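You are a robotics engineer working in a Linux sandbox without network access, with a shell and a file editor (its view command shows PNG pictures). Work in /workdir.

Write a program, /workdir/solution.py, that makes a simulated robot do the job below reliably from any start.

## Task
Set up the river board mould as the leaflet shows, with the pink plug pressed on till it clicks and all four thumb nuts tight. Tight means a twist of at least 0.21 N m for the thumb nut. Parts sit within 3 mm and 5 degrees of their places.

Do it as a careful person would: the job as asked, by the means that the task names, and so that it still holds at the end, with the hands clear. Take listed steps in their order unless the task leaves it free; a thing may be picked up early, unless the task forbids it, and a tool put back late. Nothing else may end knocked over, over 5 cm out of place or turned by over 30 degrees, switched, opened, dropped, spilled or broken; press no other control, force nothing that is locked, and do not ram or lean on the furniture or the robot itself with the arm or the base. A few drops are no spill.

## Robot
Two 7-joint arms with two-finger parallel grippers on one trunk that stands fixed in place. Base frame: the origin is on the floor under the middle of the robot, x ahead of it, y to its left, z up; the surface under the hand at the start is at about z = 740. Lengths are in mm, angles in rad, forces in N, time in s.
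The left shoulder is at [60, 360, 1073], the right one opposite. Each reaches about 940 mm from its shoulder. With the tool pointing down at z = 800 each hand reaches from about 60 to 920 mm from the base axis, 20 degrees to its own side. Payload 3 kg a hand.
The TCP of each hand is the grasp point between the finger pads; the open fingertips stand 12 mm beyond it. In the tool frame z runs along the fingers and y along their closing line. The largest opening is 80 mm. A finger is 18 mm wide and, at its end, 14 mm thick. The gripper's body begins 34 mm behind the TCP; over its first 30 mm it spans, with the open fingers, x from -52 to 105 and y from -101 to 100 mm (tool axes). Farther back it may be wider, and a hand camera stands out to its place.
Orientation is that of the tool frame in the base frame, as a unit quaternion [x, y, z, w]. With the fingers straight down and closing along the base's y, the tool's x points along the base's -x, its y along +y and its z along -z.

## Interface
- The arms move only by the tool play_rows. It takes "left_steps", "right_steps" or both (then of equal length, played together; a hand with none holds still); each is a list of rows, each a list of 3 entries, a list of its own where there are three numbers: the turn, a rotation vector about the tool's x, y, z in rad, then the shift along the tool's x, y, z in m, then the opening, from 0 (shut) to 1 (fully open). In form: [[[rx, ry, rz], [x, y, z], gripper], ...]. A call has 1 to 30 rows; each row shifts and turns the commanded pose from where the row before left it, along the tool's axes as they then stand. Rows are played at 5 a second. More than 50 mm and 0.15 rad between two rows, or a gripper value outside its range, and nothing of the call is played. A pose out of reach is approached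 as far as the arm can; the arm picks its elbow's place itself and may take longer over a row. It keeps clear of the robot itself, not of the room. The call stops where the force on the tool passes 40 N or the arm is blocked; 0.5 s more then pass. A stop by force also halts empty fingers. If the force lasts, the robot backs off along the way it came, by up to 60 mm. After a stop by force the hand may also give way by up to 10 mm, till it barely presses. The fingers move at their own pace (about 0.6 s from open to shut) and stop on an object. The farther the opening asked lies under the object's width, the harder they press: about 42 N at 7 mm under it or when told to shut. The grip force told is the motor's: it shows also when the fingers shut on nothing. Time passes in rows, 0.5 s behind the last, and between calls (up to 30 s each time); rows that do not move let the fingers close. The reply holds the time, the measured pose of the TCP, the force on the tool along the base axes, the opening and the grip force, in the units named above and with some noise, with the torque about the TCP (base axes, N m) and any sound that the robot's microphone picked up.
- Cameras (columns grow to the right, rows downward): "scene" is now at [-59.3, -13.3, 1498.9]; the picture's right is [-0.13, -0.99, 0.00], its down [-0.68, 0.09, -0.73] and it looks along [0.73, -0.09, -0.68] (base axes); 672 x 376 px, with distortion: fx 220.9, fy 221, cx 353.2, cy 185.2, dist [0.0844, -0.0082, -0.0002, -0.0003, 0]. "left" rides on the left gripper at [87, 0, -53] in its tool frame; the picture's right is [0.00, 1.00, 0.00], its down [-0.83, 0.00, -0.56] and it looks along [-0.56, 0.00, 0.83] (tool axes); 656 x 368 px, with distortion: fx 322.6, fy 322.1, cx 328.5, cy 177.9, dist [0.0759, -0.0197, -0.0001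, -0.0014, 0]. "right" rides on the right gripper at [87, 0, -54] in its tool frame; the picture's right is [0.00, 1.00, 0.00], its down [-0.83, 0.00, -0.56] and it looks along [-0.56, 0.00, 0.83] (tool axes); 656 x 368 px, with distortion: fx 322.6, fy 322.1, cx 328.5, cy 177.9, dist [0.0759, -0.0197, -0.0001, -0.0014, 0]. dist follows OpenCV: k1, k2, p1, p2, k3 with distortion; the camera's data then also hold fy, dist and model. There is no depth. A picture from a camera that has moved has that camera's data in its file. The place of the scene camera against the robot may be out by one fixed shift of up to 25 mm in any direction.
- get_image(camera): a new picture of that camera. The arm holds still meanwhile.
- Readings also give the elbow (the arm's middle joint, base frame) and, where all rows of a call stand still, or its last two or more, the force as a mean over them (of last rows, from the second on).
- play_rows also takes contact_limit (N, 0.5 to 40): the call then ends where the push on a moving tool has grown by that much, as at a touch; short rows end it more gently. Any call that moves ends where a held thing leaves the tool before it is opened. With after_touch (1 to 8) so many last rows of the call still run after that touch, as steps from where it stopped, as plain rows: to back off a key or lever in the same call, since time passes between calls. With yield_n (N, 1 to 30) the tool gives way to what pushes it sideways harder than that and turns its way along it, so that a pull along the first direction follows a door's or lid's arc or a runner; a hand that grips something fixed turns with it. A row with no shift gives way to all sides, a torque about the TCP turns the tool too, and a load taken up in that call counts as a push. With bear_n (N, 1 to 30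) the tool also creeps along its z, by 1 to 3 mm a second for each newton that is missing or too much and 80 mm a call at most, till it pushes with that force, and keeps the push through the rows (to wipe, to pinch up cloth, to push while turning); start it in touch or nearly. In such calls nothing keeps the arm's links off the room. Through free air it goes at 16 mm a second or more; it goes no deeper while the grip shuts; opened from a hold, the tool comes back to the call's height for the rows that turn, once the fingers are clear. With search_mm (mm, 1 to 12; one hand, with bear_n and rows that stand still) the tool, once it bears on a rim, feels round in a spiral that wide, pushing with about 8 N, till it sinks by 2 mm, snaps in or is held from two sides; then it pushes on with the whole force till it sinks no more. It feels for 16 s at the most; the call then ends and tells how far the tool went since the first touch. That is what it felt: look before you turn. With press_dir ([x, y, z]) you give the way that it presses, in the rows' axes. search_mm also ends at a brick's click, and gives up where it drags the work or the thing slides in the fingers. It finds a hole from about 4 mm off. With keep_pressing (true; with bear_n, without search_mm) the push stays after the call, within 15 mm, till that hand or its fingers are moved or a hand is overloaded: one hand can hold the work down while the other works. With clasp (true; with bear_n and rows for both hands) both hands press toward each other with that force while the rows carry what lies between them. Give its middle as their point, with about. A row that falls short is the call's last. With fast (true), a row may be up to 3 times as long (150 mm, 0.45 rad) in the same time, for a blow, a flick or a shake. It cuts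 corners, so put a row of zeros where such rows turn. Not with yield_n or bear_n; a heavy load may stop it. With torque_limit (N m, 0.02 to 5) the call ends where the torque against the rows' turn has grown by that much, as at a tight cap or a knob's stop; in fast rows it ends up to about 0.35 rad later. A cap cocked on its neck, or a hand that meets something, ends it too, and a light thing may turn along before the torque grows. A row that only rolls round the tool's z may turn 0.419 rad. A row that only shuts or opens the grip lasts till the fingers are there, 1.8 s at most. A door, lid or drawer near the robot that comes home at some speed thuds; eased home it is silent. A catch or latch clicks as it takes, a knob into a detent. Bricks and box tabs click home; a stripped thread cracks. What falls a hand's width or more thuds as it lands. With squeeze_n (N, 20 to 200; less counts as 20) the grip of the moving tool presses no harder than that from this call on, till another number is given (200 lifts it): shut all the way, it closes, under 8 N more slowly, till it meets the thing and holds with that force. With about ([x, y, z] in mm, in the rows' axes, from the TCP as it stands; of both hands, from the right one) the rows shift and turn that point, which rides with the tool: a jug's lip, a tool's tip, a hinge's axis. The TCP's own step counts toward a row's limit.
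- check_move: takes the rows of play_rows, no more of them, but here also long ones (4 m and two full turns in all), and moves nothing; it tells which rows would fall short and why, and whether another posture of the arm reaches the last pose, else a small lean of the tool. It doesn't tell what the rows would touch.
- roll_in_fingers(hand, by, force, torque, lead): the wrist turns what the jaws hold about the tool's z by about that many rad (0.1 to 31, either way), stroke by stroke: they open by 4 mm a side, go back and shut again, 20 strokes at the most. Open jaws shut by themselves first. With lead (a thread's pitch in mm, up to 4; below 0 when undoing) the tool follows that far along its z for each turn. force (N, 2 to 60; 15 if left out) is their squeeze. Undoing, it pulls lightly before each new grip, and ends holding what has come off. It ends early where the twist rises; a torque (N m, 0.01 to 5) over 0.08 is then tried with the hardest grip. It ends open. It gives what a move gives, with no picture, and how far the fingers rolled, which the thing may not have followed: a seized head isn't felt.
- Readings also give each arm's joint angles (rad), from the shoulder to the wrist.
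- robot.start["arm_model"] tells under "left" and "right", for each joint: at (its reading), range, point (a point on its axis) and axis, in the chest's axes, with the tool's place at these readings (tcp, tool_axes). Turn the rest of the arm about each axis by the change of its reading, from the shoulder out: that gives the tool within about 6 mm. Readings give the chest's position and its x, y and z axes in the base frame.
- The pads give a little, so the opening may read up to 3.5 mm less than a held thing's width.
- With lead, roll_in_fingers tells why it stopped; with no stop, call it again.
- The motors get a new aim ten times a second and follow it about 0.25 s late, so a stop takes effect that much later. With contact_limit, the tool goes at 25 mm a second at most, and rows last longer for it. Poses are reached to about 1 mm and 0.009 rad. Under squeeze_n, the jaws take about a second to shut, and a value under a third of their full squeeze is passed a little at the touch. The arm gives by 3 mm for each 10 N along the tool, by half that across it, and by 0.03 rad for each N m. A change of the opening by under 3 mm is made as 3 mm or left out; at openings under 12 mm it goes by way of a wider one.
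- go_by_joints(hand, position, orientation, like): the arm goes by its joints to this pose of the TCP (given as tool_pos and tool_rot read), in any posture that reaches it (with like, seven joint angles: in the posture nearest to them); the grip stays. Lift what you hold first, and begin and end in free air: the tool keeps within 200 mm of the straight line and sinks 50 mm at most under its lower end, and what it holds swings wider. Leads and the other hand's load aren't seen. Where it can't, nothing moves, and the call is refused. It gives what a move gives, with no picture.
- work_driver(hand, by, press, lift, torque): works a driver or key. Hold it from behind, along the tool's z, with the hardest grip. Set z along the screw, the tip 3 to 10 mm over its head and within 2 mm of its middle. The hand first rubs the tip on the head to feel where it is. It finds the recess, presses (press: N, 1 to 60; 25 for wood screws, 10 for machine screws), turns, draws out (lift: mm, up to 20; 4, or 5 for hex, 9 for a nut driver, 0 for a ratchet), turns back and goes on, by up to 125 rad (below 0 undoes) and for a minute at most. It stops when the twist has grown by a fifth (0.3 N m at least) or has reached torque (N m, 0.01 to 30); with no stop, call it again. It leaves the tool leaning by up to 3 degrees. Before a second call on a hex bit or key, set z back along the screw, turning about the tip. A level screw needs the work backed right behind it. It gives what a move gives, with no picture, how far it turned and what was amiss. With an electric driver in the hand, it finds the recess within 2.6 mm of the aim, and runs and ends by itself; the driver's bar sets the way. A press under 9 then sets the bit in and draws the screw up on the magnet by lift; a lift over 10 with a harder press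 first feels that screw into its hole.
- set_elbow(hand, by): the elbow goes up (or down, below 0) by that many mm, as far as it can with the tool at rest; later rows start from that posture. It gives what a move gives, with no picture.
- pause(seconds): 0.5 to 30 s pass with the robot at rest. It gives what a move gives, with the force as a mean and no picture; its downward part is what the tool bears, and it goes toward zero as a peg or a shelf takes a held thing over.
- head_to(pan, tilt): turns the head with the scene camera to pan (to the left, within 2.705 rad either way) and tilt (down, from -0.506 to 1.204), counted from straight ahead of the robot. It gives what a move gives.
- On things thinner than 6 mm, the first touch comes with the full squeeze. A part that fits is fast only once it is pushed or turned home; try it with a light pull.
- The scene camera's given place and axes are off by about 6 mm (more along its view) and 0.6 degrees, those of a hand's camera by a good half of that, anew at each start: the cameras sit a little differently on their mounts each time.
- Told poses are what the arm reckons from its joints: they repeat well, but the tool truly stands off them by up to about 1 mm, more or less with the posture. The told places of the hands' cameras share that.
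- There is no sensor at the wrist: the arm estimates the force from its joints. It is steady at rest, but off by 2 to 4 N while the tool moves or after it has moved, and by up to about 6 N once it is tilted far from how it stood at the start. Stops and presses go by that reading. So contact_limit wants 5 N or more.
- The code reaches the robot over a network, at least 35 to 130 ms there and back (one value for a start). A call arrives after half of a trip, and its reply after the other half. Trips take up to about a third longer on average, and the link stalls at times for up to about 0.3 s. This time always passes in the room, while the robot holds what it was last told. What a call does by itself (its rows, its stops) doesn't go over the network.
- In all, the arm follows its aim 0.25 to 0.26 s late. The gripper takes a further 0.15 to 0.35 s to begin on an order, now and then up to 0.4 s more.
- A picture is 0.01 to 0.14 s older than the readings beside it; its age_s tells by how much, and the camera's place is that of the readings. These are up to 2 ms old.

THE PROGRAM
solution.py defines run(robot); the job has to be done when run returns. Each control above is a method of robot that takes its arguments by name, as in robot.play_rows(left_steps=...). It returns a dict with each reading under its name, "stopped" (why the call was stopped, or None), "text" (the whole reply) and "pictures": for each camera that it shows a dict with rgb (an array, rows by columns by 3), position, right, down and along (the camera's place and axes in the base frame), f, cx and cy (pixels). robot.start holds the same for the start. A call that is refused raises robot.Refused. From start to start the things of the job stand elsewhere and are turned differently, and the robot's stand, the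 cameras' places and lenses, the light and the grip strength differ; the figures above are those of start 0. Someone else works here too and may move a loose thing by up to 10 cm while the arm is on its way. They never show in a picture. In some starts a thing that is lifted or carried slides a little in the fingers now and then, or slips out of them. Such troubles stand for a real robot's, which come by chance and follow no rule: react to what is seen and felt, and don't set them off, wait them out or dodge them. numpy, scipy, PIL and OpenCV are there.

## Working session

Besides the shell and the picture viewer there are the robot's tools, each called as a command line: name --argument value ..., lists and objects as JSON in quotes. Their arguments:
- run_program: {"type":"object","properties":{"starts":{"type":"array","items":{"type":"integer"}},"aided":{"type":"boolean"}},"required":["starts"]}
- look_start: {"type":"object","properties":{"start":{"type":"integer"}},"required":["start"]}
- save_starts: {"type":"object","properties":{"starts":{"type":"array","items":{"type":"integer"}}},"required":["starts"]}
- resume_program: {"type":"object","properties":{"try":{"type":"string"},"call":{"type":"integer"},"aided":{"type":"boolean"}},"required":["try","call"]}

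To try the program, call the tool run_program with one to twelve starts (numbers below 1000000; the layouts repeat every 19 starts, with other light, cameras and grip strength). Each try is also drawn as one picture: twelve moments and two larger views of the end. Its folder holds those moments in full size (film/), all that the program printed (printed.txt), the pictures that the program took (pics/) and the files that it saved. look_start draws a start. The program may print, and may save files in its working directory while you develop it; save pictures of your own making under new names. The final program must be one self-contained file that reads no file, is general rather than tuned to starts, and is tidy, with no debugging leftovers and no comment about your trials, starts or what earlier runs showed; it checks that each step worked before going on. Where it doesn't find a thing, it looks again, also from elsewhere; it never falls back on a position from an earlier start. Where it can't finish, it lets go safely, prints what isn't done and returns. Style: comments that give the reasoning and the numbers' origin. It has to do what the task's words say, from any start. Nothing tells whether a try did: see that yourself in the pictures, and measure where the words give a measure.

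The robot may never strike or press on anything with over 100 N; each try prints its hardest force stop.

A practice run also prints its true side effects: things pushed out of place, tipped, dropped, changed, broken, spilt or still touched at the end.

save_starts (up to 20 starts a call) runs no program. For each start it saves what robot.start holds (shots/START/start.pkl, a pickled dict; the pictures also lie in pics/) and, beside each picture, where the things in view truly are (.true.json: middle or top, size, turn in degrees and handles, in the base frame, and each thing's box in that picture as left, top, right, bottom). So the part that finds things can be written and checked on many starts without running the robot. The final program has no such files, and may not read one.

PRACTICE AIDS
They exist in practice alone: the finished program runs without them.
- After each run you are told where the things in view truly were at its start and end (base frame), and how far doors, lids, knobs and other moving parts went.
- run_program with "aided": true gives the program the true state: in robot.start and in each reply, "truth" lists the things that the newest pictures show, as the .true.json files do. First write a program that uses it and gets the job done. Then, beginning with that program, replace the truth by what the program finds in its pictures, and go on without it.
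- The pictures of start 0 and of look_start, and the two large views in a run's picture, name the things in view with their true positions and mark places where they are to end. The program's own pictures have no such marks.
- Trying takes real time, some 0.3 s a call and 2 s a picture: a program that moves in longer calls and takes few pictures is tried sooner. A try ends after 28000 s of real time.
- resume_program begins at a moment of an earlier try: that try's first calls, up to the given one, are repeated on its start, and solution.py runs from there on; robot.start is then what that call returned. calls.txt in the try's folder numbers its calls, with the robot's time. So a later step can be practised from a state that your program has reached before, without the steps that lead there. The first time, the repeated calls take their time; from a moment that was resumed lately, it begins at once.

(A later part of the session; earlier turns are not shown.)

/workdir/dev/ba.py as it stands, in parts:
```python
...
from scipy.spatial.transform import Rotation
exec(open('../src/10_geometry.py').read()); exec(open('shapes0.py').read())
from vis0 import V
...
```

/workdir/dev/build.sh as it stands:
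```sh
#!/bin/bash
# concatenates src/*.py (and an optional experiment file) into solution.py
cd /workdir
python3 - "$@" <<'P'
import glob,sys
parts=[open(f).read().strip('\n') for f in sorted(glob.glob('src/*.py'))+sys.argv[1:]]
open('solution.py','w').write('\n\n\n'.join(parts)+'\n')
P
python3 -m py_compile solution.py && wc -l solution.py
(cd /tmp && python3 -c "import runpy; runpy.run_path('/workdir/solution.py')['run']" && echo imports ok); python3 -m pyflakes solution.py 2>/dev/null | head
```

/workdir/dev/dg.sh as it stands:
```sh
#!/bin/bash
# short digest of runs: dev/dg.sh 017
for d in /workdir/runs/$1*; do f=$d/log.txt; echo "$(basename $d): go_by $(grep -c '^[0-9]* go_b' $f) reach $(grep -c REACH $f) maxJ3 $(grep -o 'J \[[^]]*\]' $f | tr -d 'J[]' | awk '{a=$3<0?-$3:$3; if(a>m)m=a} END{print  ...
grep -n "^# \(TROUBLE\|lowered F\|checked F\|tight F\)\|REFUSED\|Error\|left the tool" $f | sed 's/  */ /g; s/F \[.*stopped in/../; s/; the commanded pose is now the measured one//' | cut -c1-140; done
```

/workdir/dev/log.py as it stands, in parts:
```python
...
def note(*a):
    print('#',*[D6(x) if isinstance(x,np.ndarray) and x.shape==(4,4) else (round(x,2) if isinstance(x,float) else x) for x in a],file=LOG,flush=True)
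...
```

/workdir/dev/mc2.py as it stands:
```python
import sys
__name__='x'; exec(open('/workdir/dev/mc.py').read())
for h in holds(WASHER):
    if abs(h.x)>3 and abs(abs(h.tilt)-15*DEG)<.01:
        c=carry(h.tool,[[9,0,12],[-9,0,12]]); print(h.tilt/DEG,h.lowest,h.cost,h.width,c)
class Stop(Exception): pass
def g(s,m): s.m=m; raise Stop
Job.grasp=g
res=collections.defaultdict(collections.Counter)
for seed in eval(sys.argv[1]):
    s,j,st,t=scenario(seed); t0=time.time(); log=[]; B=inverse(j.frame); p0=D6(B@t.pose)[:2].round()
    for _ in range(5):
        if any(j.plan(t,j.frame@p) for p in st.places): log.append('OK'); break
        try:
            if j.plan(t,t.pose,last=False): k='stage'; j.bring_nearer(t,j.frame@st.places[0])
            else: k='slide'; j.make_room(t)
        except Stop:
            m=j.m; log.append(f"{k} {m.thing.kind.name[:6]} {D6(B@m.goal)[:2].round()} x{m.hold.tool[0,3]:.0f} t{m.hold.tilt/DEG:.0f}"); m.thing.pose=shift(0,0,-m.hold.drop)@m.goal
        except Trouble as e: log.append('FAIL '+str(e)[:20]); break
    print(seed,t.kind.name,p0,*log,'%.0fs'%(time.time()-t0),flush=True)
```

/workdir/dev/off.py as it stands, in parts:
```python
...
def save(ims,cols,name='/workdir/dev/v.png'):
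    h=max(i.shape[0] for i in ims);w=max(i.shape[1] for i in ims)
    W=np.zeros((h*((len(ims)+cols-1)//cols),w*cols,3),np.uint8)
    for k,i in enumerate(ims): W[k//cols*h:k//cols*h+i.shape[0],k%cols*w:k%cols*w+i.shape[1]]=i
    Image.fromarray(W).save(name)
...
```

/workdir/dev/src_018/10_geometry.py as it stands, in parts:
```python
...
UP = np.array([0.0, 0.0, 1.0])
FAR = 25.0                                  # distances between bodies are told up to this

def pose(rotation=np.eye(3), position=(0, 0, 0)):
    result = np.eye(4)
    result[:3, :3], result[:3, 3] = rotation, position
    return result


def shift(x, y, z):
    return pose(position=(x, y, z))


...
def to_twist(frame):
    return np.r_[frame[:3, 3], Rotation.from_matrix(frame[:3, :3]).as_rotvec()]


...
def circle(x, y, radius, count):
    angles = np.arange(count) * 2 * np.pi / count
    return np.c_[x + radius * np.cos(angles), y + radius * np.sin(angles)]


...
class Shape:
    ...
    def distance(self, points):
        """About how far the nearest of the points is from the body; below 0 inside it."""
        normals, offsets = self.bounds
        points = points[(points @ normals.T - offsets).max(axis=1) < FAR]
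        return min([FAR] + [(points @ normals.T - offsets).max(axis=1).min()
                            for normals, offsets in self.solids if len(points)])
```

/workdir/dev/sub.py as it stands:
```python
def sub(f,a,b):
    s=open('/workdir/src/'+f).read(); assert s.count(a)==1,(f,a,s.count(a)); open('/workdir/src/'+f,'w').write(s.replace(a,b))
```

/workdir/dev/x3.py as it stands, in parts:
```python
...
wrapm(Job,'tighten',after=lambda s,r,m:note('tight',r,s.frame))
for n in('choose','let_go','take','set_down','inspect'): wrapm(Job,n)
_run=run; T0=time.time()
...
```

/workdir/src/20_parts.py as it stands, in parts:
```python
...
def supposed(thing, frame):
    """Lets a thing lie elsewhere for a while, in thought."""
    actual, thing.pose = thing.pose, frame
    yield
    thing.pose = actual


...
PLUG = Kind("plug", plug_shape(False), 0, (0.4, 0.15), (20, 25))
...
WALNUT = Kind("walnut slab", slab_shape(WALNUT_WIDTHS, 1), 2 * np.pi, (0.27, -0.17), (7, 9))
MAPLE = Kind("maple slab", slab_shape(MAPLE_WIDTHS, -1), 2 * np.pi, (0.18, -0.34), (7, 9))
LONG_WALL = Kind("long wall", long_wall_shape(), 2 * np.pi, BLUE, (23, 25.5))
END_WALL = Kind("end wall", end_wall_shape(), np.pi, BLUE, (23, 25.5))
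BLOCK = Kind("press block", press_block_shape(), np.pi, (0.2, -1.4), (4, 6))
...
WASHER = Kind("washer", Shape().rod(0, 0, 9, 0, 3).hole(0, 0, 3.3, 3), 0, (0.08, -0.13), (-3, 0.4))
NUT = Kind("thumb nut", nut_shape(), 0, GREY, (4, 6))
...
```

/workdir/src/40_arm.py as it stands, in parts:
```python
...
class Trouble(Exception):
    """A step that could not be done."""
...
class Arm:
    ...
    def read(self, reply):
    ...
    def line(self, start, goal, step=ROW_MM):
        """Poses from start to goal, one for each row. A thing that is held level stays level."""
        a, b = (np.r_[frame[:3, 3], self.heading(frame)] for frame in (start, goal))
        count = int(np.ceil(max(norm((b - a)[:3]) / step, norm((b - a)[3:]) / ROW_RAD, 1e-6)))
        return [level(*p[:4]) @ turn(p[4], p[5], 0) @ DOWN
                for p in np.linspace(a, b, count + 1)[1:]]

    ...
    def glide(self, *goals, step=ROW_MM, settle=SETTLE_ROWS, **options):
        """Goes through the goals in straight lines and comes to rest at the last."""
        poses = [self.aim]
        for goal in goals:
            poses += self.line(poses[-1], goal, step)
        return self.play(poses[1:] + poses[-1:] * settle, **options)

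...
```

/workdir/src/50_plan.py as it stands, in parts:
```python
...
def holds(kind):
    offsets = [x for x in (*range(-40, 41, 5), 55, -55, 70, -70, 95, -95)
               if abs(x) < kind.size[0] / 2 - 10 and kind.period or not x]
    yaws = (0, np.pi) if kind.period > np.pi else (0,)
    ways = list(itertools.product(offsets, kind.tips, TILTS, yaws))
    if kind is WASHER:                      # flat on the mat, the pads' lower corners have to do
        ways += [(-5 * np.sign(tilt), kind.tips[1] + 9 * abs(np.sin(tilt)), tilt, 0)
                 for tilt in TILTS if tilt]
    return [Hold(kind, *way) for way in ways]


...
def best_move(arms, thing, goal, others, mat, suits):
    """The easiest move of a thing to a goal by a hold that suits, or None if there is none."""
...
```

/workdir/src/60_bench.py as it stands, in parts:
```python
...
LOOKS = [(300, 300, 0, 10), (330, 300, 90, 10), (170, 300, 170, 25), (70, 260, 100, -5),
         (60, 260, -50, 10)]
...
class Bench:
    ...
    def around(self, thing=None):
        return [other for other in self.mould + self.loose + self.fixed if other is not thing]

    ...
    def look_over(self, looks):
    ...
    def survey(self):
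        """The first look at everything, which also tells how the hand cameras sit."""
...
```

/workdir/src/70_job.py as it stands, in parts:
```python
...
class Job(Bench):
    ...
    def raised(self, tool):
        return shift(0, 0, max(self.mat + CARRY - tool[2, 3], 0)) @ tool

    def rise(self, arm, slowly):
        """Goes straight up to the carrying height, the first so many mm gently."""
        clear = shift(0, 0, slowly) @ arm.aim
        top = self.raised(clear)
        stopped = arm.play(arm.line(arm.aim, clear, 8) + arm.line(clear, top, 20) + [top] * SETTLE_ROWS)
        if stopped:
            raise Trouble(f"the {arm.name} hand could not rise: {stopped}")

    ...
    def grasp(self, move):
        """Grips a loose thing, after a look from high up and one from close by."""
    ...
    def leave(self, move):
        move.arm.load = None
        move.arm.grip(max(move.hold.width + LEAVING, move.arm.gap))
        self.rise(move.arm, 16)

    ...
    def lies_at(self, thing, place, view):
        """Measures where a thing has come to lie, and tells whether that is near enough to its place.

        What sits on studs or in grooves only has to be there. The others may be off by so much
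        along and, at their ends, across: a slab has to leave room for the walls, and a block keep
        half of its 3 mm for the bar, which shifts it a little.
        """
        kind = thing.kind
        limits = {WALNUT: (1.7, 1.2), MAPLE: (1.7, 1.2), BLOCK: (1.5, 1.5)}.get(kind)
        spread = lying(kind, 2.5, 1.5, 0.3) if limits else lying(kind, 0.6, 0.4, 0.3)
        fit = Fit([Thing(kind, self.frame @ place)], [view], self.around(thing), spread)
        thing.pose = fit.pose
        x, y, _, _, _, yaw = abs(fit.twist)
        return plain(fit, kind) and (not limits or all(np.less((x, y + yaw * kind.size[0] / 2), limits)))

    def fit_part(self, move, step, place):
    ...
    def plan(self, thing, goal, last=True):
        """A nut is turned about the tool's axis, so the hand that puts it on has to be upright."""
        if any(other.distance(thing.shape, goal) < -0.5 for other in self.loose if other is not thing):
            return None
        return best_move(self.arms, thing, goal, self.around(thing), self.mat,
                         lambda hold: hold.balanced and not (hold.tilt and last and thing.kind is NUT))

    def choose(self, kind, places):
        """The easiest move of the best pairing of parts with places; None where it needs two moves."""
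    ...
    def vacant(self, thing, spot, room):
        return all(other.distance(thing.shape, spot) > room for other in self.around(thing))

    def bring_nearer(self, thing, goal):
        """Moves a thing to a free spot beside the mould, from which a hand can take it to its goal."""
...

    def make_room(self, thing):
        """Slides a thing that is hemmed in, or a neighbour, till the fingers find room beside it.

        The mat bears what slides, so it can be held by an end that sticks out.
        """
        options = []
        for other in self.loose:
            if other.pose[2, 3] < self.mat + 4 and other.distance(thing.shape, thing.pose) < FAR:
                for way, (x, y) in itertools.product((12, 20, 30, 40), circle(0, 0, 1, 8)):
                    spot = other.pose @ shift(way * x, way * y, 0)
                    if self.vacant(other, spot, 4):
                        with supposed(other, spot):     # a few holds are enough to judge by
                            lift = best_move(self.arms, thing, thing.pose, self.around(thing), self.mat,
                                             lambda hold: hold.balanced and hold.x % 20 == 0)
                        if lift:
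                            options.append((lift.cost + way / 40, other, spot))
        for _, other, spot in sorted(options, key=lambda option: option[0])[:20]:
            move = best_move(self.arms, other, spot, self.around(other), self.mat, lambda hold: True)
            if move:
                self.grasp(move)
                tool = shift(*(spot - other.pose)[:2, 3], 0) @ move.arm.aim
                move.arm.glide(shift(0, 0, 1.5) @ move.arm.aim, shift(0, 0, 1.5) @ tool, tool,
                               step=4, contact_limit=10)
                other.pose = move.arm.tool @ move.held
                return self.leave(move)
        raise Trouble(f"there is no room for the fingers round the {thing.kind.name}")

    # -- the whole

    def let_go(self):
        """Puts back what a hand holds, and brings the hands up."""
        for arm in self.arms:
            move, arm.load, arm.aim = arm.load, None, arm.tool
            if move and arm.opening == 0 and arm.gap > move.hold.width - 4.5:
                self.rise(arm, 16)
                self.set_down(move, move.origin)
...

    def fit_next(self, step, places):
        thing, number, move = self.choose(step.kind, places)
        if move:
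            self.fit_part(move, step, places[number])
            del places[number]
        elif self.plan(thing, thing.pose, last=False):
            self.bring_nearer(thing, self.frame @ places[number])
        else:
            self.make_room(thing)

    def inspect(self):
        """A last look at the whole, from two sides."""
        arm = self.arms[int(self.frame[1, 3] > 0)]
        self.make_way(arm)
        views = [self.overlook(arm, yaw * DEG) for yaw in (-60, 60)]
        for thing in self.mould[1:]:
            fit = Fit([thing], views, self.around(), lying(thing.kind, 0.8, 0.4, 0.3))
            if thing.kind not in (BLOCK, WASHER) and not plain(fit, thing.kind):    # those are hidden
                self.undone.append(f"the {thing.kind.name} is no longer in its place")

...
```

```bash
cd /workdir; python3 - <<'E'
exec(open('/workdir/dev/sub.py').read())
B='60_bench.py'; J='70_job.py'; P='50_plan.py'
sub('10_geometry.py','FAR = 25.0 ','FAR = 35.0 ')
sub(P,'(-5 * np.sign(tilt)','(-6 * np.sign(tilt)')
s=open('src/'+J).read(); a=s.index('    def make_room('); b=s.index('    # -- the whole')
s=s[:a]+'''    def slide(self, move):
        arm, thing = move.arm, move.thing
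        self.grasp(move)
        tool = shift(*(move.goal - thing.pose)[:2, 3], 0) @ arm.aim
        arm.glide(shift(0, 0, 1.5) @ arm.aim, shift(0, 0, 1.5) @ tool, tool, step=4, contact_limit=10)
        thing.pose = arm.tool @ move.held
        self.leave(move)

    def make_room(self, thing):
        """Slides a thing that is hemmed in, or a neighbour, till the fingers find room beside it.

        The mat bears what slides, so it can be held by an end that sticks out. Where no slide
        helps, a neighbour is lifted away.
        """
        near = [other for other in self.loose if other.distance(thing.shape, thing.pose) < FAR]
        options = []
        for other, way, (x, y) in itertools.product(near, (12, 20, 30, 40), circle(0, 0, 1, 8)):
            spot = shift(way * x, way * y, 0) @ other.pose
            if other.pose[2, 3] < self.mat + 4 and self.vacant(other, spot, 4):
                with supposed(other, spot):     # a few holds are enough to judge by
                    lift = best_move(self.arms, thing, thing.pose, self.around(thing), self.mat,
                                     lambda hold: hold.balanced and hold.x % 20 == 0)
                if lift:
                    options.append((lift.cost + way / 40, other, spot))
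        for _, other, spot in sorted(options, key=lambda option: option[0])[:20]:
            move = best_move(self.arms, other, spot, self.around(other), self.mat, lambda hold: True)
            if move:
                return self.slide(move)
        for other in sorted(near, key=lambda other: other.distance(thing.shape, thing.pose)):
            if self.plan(other, other.pose, last=False):
                return self.bring_nearer(other, other.pose)
        raise Trouble(f"no hand can take hold of the {thing.kind.name}")

'''+s[b:]
a=s.index('    def fit_next('); b=s.index('    def inspect(')
s=s[:a]+'''    def fit_next(self, step, places):
        for _ in range(4):
            thing, number, move = self.choose(step.kind, places)
            if move:
                self.fit_part(move, step, places[number])
                del places[number]
                return
            if self.plan(thing, thing.pose, last=False):
                self.bring_nearer(thing, self.frame @ places[number])
            else:
                self.make_room(thing)
        raise Trouble(f"no hand can bring the {step.kind.name} to its place")

'''+s[b:]
open('src/'+J,'w').write(s)
E
cat >> dev/x3.py <<'E'
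E
sed -i "s/^for n in('choose','let_go','take','set_down','inspect')/wrapm(Job,'slide',before=lambda s,m:note('==== SLIDE',m.thing.kind.name,inverse(s.frame)@m.origin,inverse(s.frame)@m.goal,m.arm.name,m.hold.x,m.hold.tilt\/DEG))\nwrapm(Bench,'balance_colours',after=lambda s,r,v:note('gains',*[a.gain for a in s.arms]))\nfor n in('choose','let_go','grasp','make_room','set_down','inspect')/" dev/x3.py
time python3 dev/mc2.py "[59,92,209]"; dev/build.sh dev/log.py dev/x3.py
```

```text
-14.999999999999998 0.3999999999999999 5.396971485614958 17.97689712907895 [[-2.66  0.    0.4 ]
 [14.73  0.    5.06]]
14.999999999999998 0.3999999999999999 3.759422202782271 17.97689712907895 [[-14.73   0.     5.06]
 [  2.66   0.     0.4 ]]
59 press block [ 63. 322.] slide clamp  [ 40. 260.] x-5 t0 OK 92s
92 press block [ 54. 335.] slide clamp  [ 70. 260.] x-30 t0 OK 62s
209 maple slab [  68. -245.] slide long w [  53. -177.] x0 t0 OK 44s
1640 solution.py
imports ok
real	3m19.366s
user	3m2.076s
sys	0m17.330s
```

run_program --starts '[31,32,33,35]'

```text
start 31: the program ran to its end; ended at 1640 s after 523 calls; force stops 0; side effects: none; picture: runs/021_start31/film.png
truly, at the start (base frame, mm): mould base middle [706.0, -121.0, 792.0], turned -87.0 degrees; long wall middle [740.0, 68.0, 770.0], turned -177.0 degrees; end wall middle [803.0, 200.0, 770.0], turned -87.0 degrees; walnut slab middle [712.0, 129.0, 762.0], turned 3.0 degrees; press block middle [653.0, 192.0, 760.0], turned -87.0 degrees; clamp bar middle [774.0, 254.0, 765.0], turned -87.0 degrees; long wall middle [762.0, -304.0, 770.0], turned 3.0 degrees; end wall middle [839.0, -429.0, 770.0], turned -87.0 degrees; maple slab middle [741.0, -368.0, 762.0], turned -177.0 degrees; press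 block middle [690.0, -437.0, 760.0], turned -87.0 degrees; clamp bar middle [818.0, -485.0, 765.0], turned -87.0 degrees; thick washer middle [736.0, 310.0, 761.0], turned -87.0 degrees; thick washer middle [801.0, 314.0, 761.0], turned -87.0 degrees; thick washer middle [786.0, -545.0, 761.0], turned -87.0 degrees; thick washer middle [851.0, -541.0, 761.0], turned -87.0 degrees; thumb nut middle [647.0, 248.0, 760.0], turned 3.0 degrees
truly, at the end (base frame, mm): mould base middle [703.0, -121.0, 792.0], turned -87.0 degrees; long wall middle [635.0, -123.0, 790.0], turned -87.0 degrees; end wall middle [697.0, -5.0, 790.0], turned -88.0 degrees; walnut slab middle [668.0, -123.0, 782.0], turned -87.0 degrees; press block middle [700.0, -67.0, 800.0], turned -87.0 degrees; clamp bar middle [699.0, -65.0, 813.0], turned -87.0 degrees; long wall middle [770.0, -118.0, 790.0], turned 93.0 degrees; end wall middle [709.0, -237.0, 790.0], turned -87.0 degrees; maple slab middle [737.0, -120.0, 782.0], turned 93.0 degrees; press block middle [705.0, -175.0, 800.0], turned -87.0 degrees; clamp bar middle [705.0, -176.0, 813.0], turned -87.0 degrees; thick washer middle [633.0, -68.0, 819.0], turned -108.0 degrees; thick washer middle [638.0, -178.0, 819.0], turned -133.0 degrees; thick washer middle [766.0, -63.0, 819.0], turned -41.0 degrees; thick washer middle [772.0, -173.0, 819.0], turned -48.0 degrees; thumb nut middle [633.0, -69.0, 829.0], turned -57.0 degrees
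Trying again: the walnut slab is not where it was.
The mould is set up.

start 32: the program ran to its end; ended at 1543 s after 494 calls; force stops 0; side effects: none; picture: runs/021_start32/film.png
truly, at the start (base frame, mm): mould base middle [709.0, -176.0, 792.0], turned -91.0 degrees; long wall middle [759.0, 9.0, 770.0], turned 179.0 degrees; end wall middle [832.0, 136.0, 770.0], turned -91.0 degrees; walnut slab middle [736.0, 72.0, 762.0], turned -1.0 degrees; press block middle [682.0, 140.0, 760.0], turned -91.0 degrees; clamp bar middle [809.0, 192.0, 765.0], turned -91.0 degrees; long wall middle [750.0, -363.0, 770.0], turned -1.0 degrees; end wall middle [817.0, -494.0, 770.0], turned -91.0 degrees; maple slab middle [723.0, -426.0, 762.0], turned 179.0 degrees; press block middle [667.0, -490.0, 760.0], turned -91.0 degrees; clamp bar middle [790.0, -548.0, 765.0], turned -91.0 degrees; thick washer middle [775.0, 251.0, 761.0], turned -91.0 degrees; thick washer middle [840.0, 249.0, 761.0], turned -91.0 degrees; thick washer middle [754.0, -605.0, 761.0], turned -91.0 degrees; thick washer middle [819.0, -607.0, 761.0], turned -91.0 degrees; thumb nut middle [681.0, 197.0, 760.0], turned -1.0 degrees
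truly, at the end (base frame, mm): mould base middle [708.0, -176.0, 792.0], turned -92.0 degrees; long wall middle [642.0, -174.0, 790.0], turned -92.0 degrees; end wall middle [712.0, -60.0, 790.0], turned -91.0 degrees; walnut slab middle [674.0, -174.0, 782.0], turned -92.0 degrees; press block middle [707.0, -230.0, 800.0], turned -92.0 degrees; clamp bar middle [710.0, -121.0, 813.0], turned -91.0 degrees; long wall middle [776.0, -177.0, 790.0], turned 88.0 degrees; end wall middle [705.0, -291.0, 790.0], turned -91.0 degrees; maple slab middle [743.0, -177.0, 782.0], turned 89.0 degrees; press block middle [711.0, -121.0, 800.0], turned -91.0 degrees; clamp bar middle [706.0, -230.0, 813.0], turned -92.0 degrees; thick washer middle [643.0, -119.0, 819.0], turned -135.0 degrees; thick washer middle [640.0, -228.0, 819.0], turned -136.0 degrees; thick washer middle [777.0, -123.0, 819.0], turned -56.0 degrees; thick washer middle [774.0, -233.0, 819.0], turned -53.0 degrees; thumb nut middle [643.0, -119.0, 829.0], turned -61.0 degrees
The mould is set up.

start 33: the program ran to its end; ended at 1624 s after 539 calls; force stops 0; side effects: none; picture: runs/021_start33/film.png
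truly, at the start (base frame, mm): mould base middle [712.0, -151.0, 792.0], turned -92.0 degrees; long wall middle [765.0, 33.0, 770.0], turned 178.0 degrees; end wall middle [840.0, 159.0, 770.0], turned -92.0 degrees; walnut slab middle [743.0, 97.0, 762.0], turned -2.0 degrees; press block middle [690.0, 165.0, 760.0], turned -92.0 degrees; clamp bar middle [817.0, 215.0, 765.0], turned -92.0 degrees; long wall middle [750.0, -338.0, 770.0], turned -2.0 degrees; end wall middle [814.0, -470.0, 770.0], turned -92.0 degrees; maple slab middle [722.0, -401.0, 762.0], turned 178.0 degrees; press block middle [664.0, -464.0, 760.0], turned -92.0 degrees; clamp bar middle [787.0, -524.0, 765.0], turned -92.0 degrees; thick washer middle [785.0, 275.0, 761.0], turned -92.0 degrees; thick washer middle [850.0, 272.0, 761.0], turned -92.0 degrees; thick washer middle [750.0, -581.0, 761.0], turned -92.0 degrees; thick washer middle [815.0, -583.0, 761.0], turned -92.0 degrees; thumb nut middle [690.0, 223.0, 760.0], turned -2.0 degrees
truly, at the end (base frame, mm): mould base middle [711.0, -150.0, 792.0], turned -92.0 degrees; long wall middle [644.0, -148.0, 790.0], turned -92.0 degrees; end wall middle [715.0, -34.0, 790.0], turned -92.0 degrees; walnut slab middle [677.0, -150.0, 782.0], turned -92.0 degrees; press block middle [713.0, -96.0, 800.0], turned -92.0 degrees; clamp bar middle [713.0, -95.0, 813.0], turned -92.0 degrees; long wall middle [779.0, -152.0, 790.0], turned 88.0 degrees; end wall middle [708.0, -266.0, 790.0], turned -92.0 degrees; maple slab middle [745.0, -151.0, 782.0], turned 88.0 degrees; press block middle [709.0, -205.0, 800.0], turned -92.0 degrees; clamp bar middle [709.0, -206.0, 813.0], turned -93.0 degrees; thick washer middle [647.0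, -93.0, 819.0], turned -122.0 degrees; thick washer middle [642.0, -202.0, 819.0], turned -138.0 degrees; thick washer middle [780.0, -98.0, 819.0], turned -61.0 degrees; thick washer middle [776.0, -208.0, 819.0], turned -56.0 degrees; thumb nut middle [780.0, -98.0, 829.0], turned -170.0 degrees
Trying again: the maple slab lies off its place.
The mould is set up.

start 35: the program ran to its end; ended at 1769 s after 610 calls; force stops 0; side effects: none; picture: runs/021_start35/film.png
truly, at the start (base frame, mm): mould base middle [718.0, -155.0, 792.0], turned -93.0 degrees; long wall middle [773.0, 28.0, 770.0], turned 177.0 degrees; end wall middle [849.0, 154.0, 770.0], turned -93.0 degrees; walnut slab middle [751.0, 92.0, 762.0], turned -3.0 degrees; press block middle [700.0, 161.0, 760.0], turned -93.0 degrees; clamp bar middle [827.0, 210.0, 765.0], turned -93.0 degrees; long wall middle [753.0, -343.0, 770.0], turned -3.0 degrees; end wall middle [816.0, -475.0, 770.0], turned -93.0 degrees; maple slab middle [725.0, -405.0, 762.0], turned 177.0 degrees; press block middle [667.0, -468.0, 760.0], turned -93.0 degrees; clamp bar middle [789.0, -529.0, 765.0], turned -93.0 degrees; thick washer middle [795.0, 270.0, 761.0], turned -93.0 degrees; thick washer middle [860.0, 266.0, 761.0], turned -93.0 degrees; thick washer middle [751.0, -585.0, 761.0], turned -93.0 degrees; thick washer middle [816.0, -589.0, 761.0], turned -93.0 degrees; thumb nut middle [700.0, 219.0, 760.0], turned -3.0 degrees
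truly, at the end (base frame, mm): mould base middle [715.0, -156.0, 792.0], turned -93.0 degrees; long wall middle [648.0, -153.0, 790.0], turned -93.0 degrees; end wall middle [722.0, -40.0, 790.0], turned -92.0 degrees; walnut slab middle [681.0, -153.0, 782.0], turned -93.0 degrees; press block middle [718.0, -102.0, 800.0], turned -93.0 degrees; clamp bar middle [718.0, -101.0, 813.0], turned -93.0 degrees; long wall middle [783.0, -158.0, 790.0], turned 87.0 degrees; end wall middle [711.0, -271.0, 790.0], turned -92.0 degrees; maple slab middle [749.0, -157.0, 782.0], turned 87.0 degrees; press block middle [713.0, -210.0, 800.0], turned -93.0 degrees; clamp bar middle [713.0, -210.0, 813.0], turned -93.0 degrees; thick washer middle [651.0, -97.0, 819.0], turned -123.0 degrees; thick washer middle [646.0, -207.0, 819.0], turned -138.0 degrees; thick washer middle [780.0, -214.0, 819.0], turned -59.0 degrees; thick washer middle [785.0, -104.0, 819.0], turned -63.0 degrees; thumb nut middle [785.0, -104.0, 829.0], turned -156.0 degrees
Trying again: the walnut slab lies off its place.
Trying again: the walnut slab lies off its place.
Trying again: the walnut slab lies off its place.
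The mould is set up.
```

```bash
cd /workdir; dev/dg.sh 021; grep -h "SLIDE\|gains" runs/021*/log.txt; grep -n "==== waln" runs/021_start35/log.txt; awk '/==== waln/{n++} n==1' runs/021_start35/log.txt | head -42 | cut -c1-190 | sed 's/  */ /g'
```

```text
021_start31: go_by 4 reach 0 maxJ3 0.7 tight 4 0 thuds
91:# TROUBLE grasp the walnut slab is not where it was
021_start32: go_by 4 reach 0 maxJ3 0.6 tight 4 0 thuds
021_start33: go_by 10 reach 0 maxJ3 0.8 tight 4 0 thuds
145:# checked False maple slab [-0.32 -0.68 -0.07 0.01 -0. 0.91] sup 1.00
146:# TROUBLE fit_part the maple slab lies off its place
021_start35: go_by 8 reach 0 maxJ3 0.8 tight 4 0 thuds
105:# checked False walnut slab [ 0.68 -0.54 0.12 0.01 0. 0.36] sup 1.00
106:# TROUBLE fit_part the walnut slab lies off its place
166:# checked False walnut slab [-0.98 0.6 -0.28 -0. 0. 0.35] sup 0.96
167:# TROUBLE fit_part the walnut slab lies off its place
226:# checked False walnut slab [-0.18 -1.59 -0.22 -0. 0. -0.16] sup 0.96
227:# TROUBLE fit_part the walnut slab lies off its place
# gains [0.88 1.08 1.24] [0.96 0.93 0.92]
# ==== SLIDE long wall [ 45.14 186.03   0.36  -0.04   0.   179.98] [ 36.18 178.05   0.36  -0.04   0.   179.98] left 0 0.0
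# gains [1.01 0.96 0.94] [1.05 1.06 1.08]
# gains [0.96 0.98 0.98] [1.02 1.   0.99]
# gains [1.03 1.03 1.01] [0.98 0.99 0.98]
63:# ==== walnut slab [ 20. 249.] -> [-35.   0.] left [ 8.26 -0.01 18.28] [-92.94   0.   -20.  ] 211.03
125:# ==== walnut slab [-36.   0.] -> [-35.   0.] right [15.   -0.01 19.  ] [87.07 -0.    0.  ] 252.88
184:# ==== walnut slab [-35.   1.] -> [-35.   0.] right [15.   -0.01 19.  ] [87.06  0.    0.  ] 293.78
243:# ==== walnut slab [-37.   0.] -> [-35.   0.] right [15.   -0.01 19.  ] [87.12  0.   -0.  ] 334.79
# ==== walnut slab [ 20. 249.] -> [-35. 0.] left [ 8.26 -0.01 18.28] [-92.94 0. -20. ] 211.03
44 play {right: 12} t 124.4 [ 439.2 -449.8 1032.7] F [-0.3 0.5 0.9] J [ 0. -0.5 -0.3] gap 23.8 0.1 
45 play {left: 15} t 128.0 [759.4 93.3 885.3] F [-0.8 0. -0.2] J [0.2 0.7 0.2] gap 51.0 0.0 
46 image left
 fit 10 grasp walnut slab 1 sup 0.99 n 98 [-1.36 -0.73 0.21 -0. 0. 0.12] +- [0.65 0.13 0.42 0.05 0.05 0.13] 0.0s
47 play {left: 5} t 129.7 [758.2 93.2 797.7] F [-2.3 -1.2 1. ] J [0.3 0.9 0.1] gap 51.0 0.0 
48 image left
 fit 11 grasp walnut slab 1 sup 0.94 n 134 [-0.27 0.36 0.39 -0. 0.01 -0.11] +- [0.49 0.05 0.09 0.05 0.04 0.05] 0.1s
49 play {left: 9, contact_limit: 10} t 132.3 [758.1 94.2 769.9] F [-1.7 -0.8 1. ] J [0.3 0.9 0.1] gap 51.0 0.1 
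50 play {left: 3} t 133.9 [758. 94.1 770. ] F [-1.5 -0.6 0.9] J [0.3 0.9 0.1] gap 40.9 45.5 
51 play {left: 11} t 136.7 [758.2 94.3 885.5] F [-1.1 0.1 -0.1] J [0.2 0.7 0.2] gap 40.9 45.1 
52 image left
 fit 12 <genexpr> walnut slab 1 sup 0.90 n 77 [ 0.03 0.28 0.08 -0.01 0.04 0.22] +- [0.18 0.1 0.09 0.24 0.06 0.12] 0.0s
 fit 13 <genexpr> walnut slab 1 sup 0.96 n 80 [-1.36 0.18 0.67 -0.13 0.1 0.3 ] +- [0.79 0.14 0.33 0.4 0.08 0.2 ] 0.0s
# held [-0.13 0.28 -1.13 -0.01 0.07 0.22] sup 0.90 0.96
53 play {left: 16} t 140.7 [ 685.4 -126. 885.4] F [-0.3 -0.5 -1. ] J [0.1 1.1 0.8] gap 40.9 45.0 
54 play {left: 3} t 141.9 [ 684.1 -128.8 887.3] F [-0.7 1.3 -0.9] J [0.1 1.1 0.8] gap 40.9 44.9 
55 image left
 fit 14 <genexpr> walnut slab 1 sup 0.91 n 77 [ 0.04 0.05 0.05 0.07 0.03 -0.05] +- [0.18 0.09 0.09 0.23 0.06 0.12] 0.0s
 fit 15 <genexpr> walnut slab 1 sup 0.94 n 77 [ 0.67 0.05 -0.18 0.06 0.03 -0.05] +- [0.84 0.12 0.35 0.4 0.07 0.19] 0.0s
# held [-0.09 0.33 -1.07 0.06 0.1 0.17] sup 0.91 0.94
 fit 16 find_mould mould base 2 sup 0.97 n 183 [-0.16 0.04 -0.28 -0. 0. -0.07] +- [0.18 0.13 0.2 0.03 0.03 0.07] 0.1s
56 play {left: 8} t 144.3 [ 681.7 -161.4 798.6] F [-0.9 0.1 -1.6] J [0.3 1.3 0.7] gap 40.9 45.0 
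57 image left
 fit 17 <genexpr> walnut slab 1 sup 0.94 n 77 [ 0. 0.03 -0.03 0.06 -0.02 -0.02] +- [0.18 0.09 0.09 0.22 0.06 0.12] 0.0s
 fit 18 <genexpr> walnut slab 1 sup 0.94 n 77 [ 0.46 0.03 -0.22 0.05 -0.03 -0.02] +- [0.83 0.12 0.34 0.39 0.07 0.2 ] 0.0s
# held [-0.08 0.36 -1.11 0.12 0.07 0.15] sup 0.94 0.94
 fit 19 find_mould mould base 2 sup 0.48 n 534 [-0.28 -0. 0.18 -0. 0. 0.17] +- [0.08 0.09 0.1 0.03 0.03 0.06] 0.3s
58 play {left: 3} t 145.9 [ 681.7 -161.3 793. ] F [ 0.2 0.4 -2.5] J [0.3 1.3 0.7] gap 40.9 44.5 
59 play {left: 3} t 147.1 [ 681.6 -161.4 792.8] F [ 0.4 1.1 -2.7] J [0.3 1.3 0.7] gap 40.9 44.7 
60 play {left: 3} t 148.3 [ 682.7 -160.5 792.6] F [ 0. 1.3 -2. ] J [0.3 1.3 0.7] gap 40.9 45.4 
61 play {left: 3} t 149.5 [ 681.7 -161.5 792.9] F [-0.2 1.6 -2. ] J [0.3 1.3 0.7] gap 40.9 44.8 
62 play {left: 3} t 150.7 [ 682.9 -160.9 792.8] F [ 0.2 0.6 -0.5] J [0.3 1.3 0.7] gap 40.9 44.5 
63 play {left: 5, contact_limit: 8} t 152.3 [ 683.3 -161.1 789.9] F [-1.6 1.8 3.7] J [0.3 1.3 0.7] gap 40.9 45.3 
# lowered True rise 0.0 [ 1.08 -0.07 0.58 0.12 -0.14 0.15]
64 play {left: 3} t 153.4 [ 681.8 -161. 789.9] F [0.3 0.3 4.2] J [0.3 1.3 0.7] gap 40.9 45.1 
65 play {left: 3} t 155.1 [ 681.7 -160.9 787.8] F [-1.7 0.9 0.1] J [0.3 1.3 0.7] gap 47.0 0.1 
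66 play {left: 9} t 157.5 [ 681.2 -161.1 887.5] F [-0.7 1. 0.3] J [0.2 1.1 0.8] gap 47.0 0.0 
67 play {left: 15} t 161.1 [ 637.4 -156. 934.9] F [-0.6 0. 0.3] J [0.5 0.8 0.3] gap 47.0 0.1 
68 image left
 fit 20 find_mould mould base 2 sup 0.95 n 727 [-0.45 -0.79 -0.08 -0.01 0. 0.03] +- [0.06 0.04 0.07 0.02 0.03 0.03] 0.2s
 fit 21 lies_at walnut slab 1 sup 1.00 n 239 [ 0.68 -0.54 0.12 0.01 0. 0.36] +- [0.1 0.1 0.13 0.05 0.05 0.06] 0.1s
```

```bash
cd /workdir; python3 - <<'E'
exec(open('/workdir/dev/sub.py').read())
sub('70_job.py','{WALNUT: (1.7, 1.2), MAPLE: (1.7, 1.2),','{WALNUT: (1.7, 1.5), MAPLE: (1.7, 1.5),')
E
cat > dev/drop.py <<'E'
RNG=np.random.default_rng(int(time.time()))
def drop_along(arm,poses,k):
    rows=[];aim=arm.aim
    poses=poses[:k+3]
    for i,f in enumerate(poses):
        t=to_twist(inverse(aim)@f); aim=f
        rows.append([t[3:].tolist(),(t[:3]/1000).tolist(),0.0 if i<k else float((arm.gap+8)/80)])
    arm.read(arm.robot.play_rows(**{arm.name+'_steps':rows})); arm.aim=arm.tool; arm.opening=arm.gap+8; arm.load=None
    note('DROPPED at',arm.tool[:3,3])
E
cat > dev/x4.py <<'E'
def work(s):
    s.survey(); s.doubtful=False
    for t in [t for k in (PLUG,LONG_WALL,END_WALL,BLOCK,NUT,WASHER) for t in s.loose if t.kind is k]:
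        m=s.plan(t,t.pose,last=False)
        if not m: continue
        try:
            s.grasp(m); a=m.arm
            if RNG.random()<.5:
                P=a.line(a.aim,shift(0,0,40)@a.aim,8); P+=a.line(P[-1],s.raised(P[-1]),20); P+=P[-1:]*2
                k=int(RNG.integers(3,8)); note('LIFT drop',t.kind.name,k); drop_along(a,P,k)
            else:
                s.rise(a,40); sg=np.sign((inverse(s.frame)@t.pose)[1,3]); back=a.aim
                a.move(shift(0,50*sg,0)@back)
                P=a.line(a.aim,shift(0,-100*sg,0)@a.aim,25); note('CARRY drop',t.kind.name); drop_along(a,P,0)
            s.rise(a,5)
        except Trouble as e: s.let_go()
    s.look_over(LOOKS)
Job.work=work
E
dev/build.sh dev/log.py dev/x3.py dev/drop.py dev/x4.py
```

```text
1671 solution.py
imports ok
```

run_program --starts '[1,2,3]' --aided true

```text
start 1: the program ran to its end; ended at 382 s after 202 calls; force stops 1, the hardest at 40 N; side effects: rm nut3 on the floor; picture: runs/022_start1/film.png
truly, at the start (base frame, mm): mould base middle [710.0, -176.0, 792.0], turned -94.0 degrees; long wall middle [768.0, 6.0, 770.0], turned 176.0 degrees; end wall middle [847.0, 130.0, 770.0], turned -94.0 degrees; walnut slab middle [747.0, 70.0, 762.0], turned -4.0 degrees; press block middle [697.0, 140.0, 760.0], turned -94.0 degrees; clamp bar middle [825.0, 187.0, 765.0], turned -94.0 degrees; long wall middle [743.0, -365.0, 770.0], turned -4.0 degrees; end wall middle [804.0, -498.0, 770.0], turned -94.0 degrees; maple slab middle [713.0, -426.0, 762.0], turned 176.0 degrees; press block middle [654.0, -488.0, 760.0], turned -94.0 degrees; clamp bar middle [775.0, -552.0, 765.0], turned -94.0 degrees; thick washer middle [794.0, 247.0, 761.0],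 turned -94.0 degrees; thick washer middle [859.0, 243.0, 761.0], turned -94.0 degrees; thick washer middle [736.0, -607.0, 761.0], turned -94.0 degrees; thick washer middle [801.0, -611.0, 761.0], turned -94.0 degrees; thumb nut middle [698.0, 197.0, 760.0], turned -4.0 degrees
truly, at the end (base frame, mm): mould base middle [710.0, -176.0, 792.0], turned -94.0 degrees; long wall middle [768.0, 8.0, 770.0], turned 176.0 degrees; end wall middle [847.0, 130.0, 770.0], turned -94.0 degrees; walnut slab middle [747.0, 70.0, 762.0], turned -4.0 degrees; press block middle [699.0, 163.0, 762.0], turned -117.0 degrees; clamp bar middle [825.0, 187.0, 765.0], turned -94.0 degrees; long wall middle [741.0, -365.0, 770.0], turned -4.0 degrees; end wall middle [804.0, -506.0, 758.0], turned 175.0 degrees; maple slab middle [713.0, -426.0, 762.0], turned 176.0 degrees; press block middle [653.0, -492.0, 760.0], turned -94.0 degrees; clamp bar middle [775.0, -552.0, 765.0], turned -94.0 degrees; thick washer middle [736.0, -603.0, 761.0], turned -94.0 degrees; thick washer middle [803.0, -605.0, 759.0], turned -71.0 degrees; thumb nut middle [695.0, 193.0, 762.0], turned -5.0 degrees; thumb nut middle [724.0, 274.0, 760.0], turned -4.0 degrees; thumb nut middle [646.0, -544.0, 760.0], turned -4.0 degrees
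The mould is set up.

start 2: the program ran to its end; ended at 364 s after 191 calls; force stops 0; side effects: none; picture: runs/022_start2/film.png
truly, at the start (base frame, mm): mould base middle [703.0, -154.0, 792.0], turned -91.0 degrees; long wall middle [750.0, 31.0, 770.0], turned 179.0 degrees; end wall middle [821.0, 160.0, 770.0], turned -91.0 degrees; walnut slab middle [725.0, 94.0, 762.0], turned -1.0 degrees; press block middle [671.0, 161.0, 760.0], turned -91.0 degrees; clamp bar middle [797.0, 215.0, 765.0], turned -91.0 degrees; long wall middle [746.0, -340.0, 770.0], turned -1.0 degrees; end wall middle [815.0, -470.0, 770.0], turned -91.0 degrees; maple slab middle [721.0, -404.0, 762.0], turned 179.0 degrees; press block middle [665.0, -469.0, 760.0], turned -91.0 degrees; clamp bar middle [790.0, -525.0, 765.0], turned -91.0 degrees; thick washer middle [762.0, 273.0, 761.0], turned -91.0 degrees; thick washer middle [827.0, 273.0, 761.0], turned -91.0 degrees; thick washer middle [754.0, -583.0, 761.0], turned -91.0 degrees; thick washer middle [819.0, -583.0, 761.0], turned -91.0 degrees; thumb nut middle [669.0, 218.0, 760.0], turned -1.0 degrees
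truly, at the end (base frame, mm): mould base middle [703.0, -154.0, 792.0], turned -91.0 degrees; long wall middle [752.0, 31.0, 770.0], turned 179.0 degrees; end wall middle [822.0, 160.0, 770.0], turned -91.0 degrees; walnut slab middle [725.0, 94.0, 762.0], turned -1.0 degrees; press block middle [672.0, 181.0, 760.0], turned -91.0 degrees; clamp bar middle [797.0, 215.0, 765.0], turned -91.0 degrees; long wall middle [747.0, -340.0, 770.0], turned -1.0 degrees; end wall middle [816.0, -470.0, 770.0], turned -91.0 degrees; maple slab middle [721.0, -404.0, 762.0], turned 179.0 degrees; press block middle [665.0, -468.0, 760.0], turned -90.0 degrees; clamp bar middle [790.0, -525.0, 765.0], turned -91.0 degrees; thick washer middle [757.0, -583.0, 761.0], turned -80.0 degrees; thick washer middle [820.0, -583.0, 761.0], turned -90.0 degrees; thumb nut middle [669.0, 218.0, 760.0], turned -1.0 degrees; thumb nut middle [691.0, 277.0, 760.0], turned -1.0 degrees; thumb nut middle [663.0, -533.0, 760.0], turned 0.0 degrees
The mould is set up.

start 3: the program ran to its end; ended at 352 s after 192 calls; force stops 0; side effects: none; picture: runs/022_start3/film.png
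truly, at the start (base frame, mm): mould base middle [708.0, -159.0, 792.0], turned -93.0 degrees; long wall middle [764.0, 25.0, 770.0], turned 177.0 degrees; end wall middle [841.0, 149.0, 770.0], turned -93.0 degrees; walnut slab middle [743.0, 89.0, 762.0], turned -3.0 degrees; press block middle [691.0, 158.0, 760.0], turned -93.0 degrees; clamp bar middle [819.0, 206.0, 765.0], turned -93.0 degrees; long wall middle [743.0, -347.0, 770.0], turned -3.0 degrees; end wall middle [805.0, -480.0, 770.0], turned -93.0 degrees; maple slab middle [714.0, -409.0, 762.0], turned 177.0 degrees; press block middle [655.0, -471.0, 760.0], turned -93.0 degrees; clamp bar middle [777.0, -533.0, 765.0], turned -93.0 degrees; thick washer middle [788.0, 266.0, 761.0], turned -93.0 degrees; thick washer middle [853.0, 262.0, 761.0], turned -93.0 degrees; thick washer middle [739.0, -589.0, 761.0], turned -93.0 degrees; thick washer middle [803.0, -593.0, 761.0], turned -93.0 degrees; thumb nut middle [692.0, 215.0, 760.0], turned -3.0 degrees
truly, at the end (base frame, mm): mould base middle [708.0, -159.0, 792.0], turned -93.0 degrees; long wall middle [764.0, 24.0, 770.0], turned 177.0 degrees; end wall middle [842.0, 150.0, 770.0], turned -93.0 degrees; walnut slab middle [743.0, 89.0, 762.0], turned -3.0 degrees; press block middle [693.0, 175.0, 760.0], turned -94.0 degrees; clamp bar middle [819.0, 206.0, 765.0], turned -93.0 degrees; long wall middle [742.0, -346.0, 770.0], turned -3.0 degrees; end wall middle [805.0, -479.0, 770.0], turned -93.0 degrees; maple slab middle [714.0, -409.0, 762.0], turned 177.0 degrees; press block middle [680.0, -489.0, 760.0], turned -93.0 degrees; clamp bar middle [777.0, -533.0, 765.0], turned -93.0 degrees; thick washer middle [736.0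, -643.0, 741.0], turned 79.0 degrees; thick washer middle [804.0, -616.0, 753.0], turned -86.0 degrees; thumb nut middle [692.0, 215.0, 760.0], turned -3.0 degrees; thumb nut middle [718.0, 273.0, 760.0], turned -3.0 degrees; thumb nut middle [649.0, -528.0, 760.0], turned -3.0 degrees
The mould is set up.
```

```bash
cd /workdir; for s in 1 2 3; do grep "^# \(LIFT\|CARRY\|TROUBLE\)" runs/022_start$s/log.txt | cut -c3-40 | tr '\n' ';'; echo; done; cat > dev/last.py <<'E'
import sys,glob,numpy as np
from PIL import Image
ims=[]
for a in sys.argv[2:]:
    r,ks=a.split(':'); n,s=r.split('_'); fs=[f for f in sorted(glob.glob(f'/workdir/runs/{int(n):03d}_start{s}/pics/*t.png'))]
    ims+=[np.array(Image.open(fs[int(k)]).convert('RGB')) for k in ks.split(',')]
c=int(sys.argv[1]); h,w=ims[0].shape[:2]; W=np.zeros((h*((len(ims)+c-1)//c),w*c,3),np.uint8)
for k,i in enumerate(ims): W[k//c*h:k//c*h+h,k%c*w:k%c*w+w]=i
Image.fromarray(W).save('/workdir/dev/v.png')
E
python3 dev/last.py 2 22_1:-10,-5 22_2:-10,-5 22_3:-10,-5
```

```text
CARRY drop plug;LIFT drop long wall 7;LIFT drop long wall 4;LIFT drop end wall 7;CARRY drop end wall;CARRY drop press block;CARRY drop press block;LIFT drop thumb nut 3;TROUBLE grasp the thumb nut is not whe;CARRY drop thumb nut;TROUBLE grasp the fingers missed the w;LIFT drop washer 3;TROUBLE grasp the fingers missed the w;LIFT drop washer 7;
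CARRY drop plug;LIFT drop long wall 6;LIFT drop long wall 6;LIFT drop end wall 5;LIFT drop end wall 7;CARRY drop press block;LIFT drop press block 5;CARRY drop thumb nut;CARRY drop thumb nut;TROUBLE grasp the fingers met somethin;CARRY drop thumb nut;LIFT drop washer 5;TROUBLE grasp the fingers missed the w;TROUBLE grasp the fingers missed the w;TROUBLE grasp the fingers missed the w;
CARRY drop plug;LIFT drop long wall 6;LIFT drop long wall 6;LIFT drop end wall 5;LIFT drop end wall 7;CARRY drop press block;TROUBLE grasp the press block is not w;LIFT drop thumb nut 5;TROUBLE grasp the fingers met somethin;TROUBLE grasp the fingers met somethin;CARRY drop thumb nut;CARRY drop washer;CARRY drop washer;TROUBLE grasp the fingers missed the w;LIFT drop washer 5;
```

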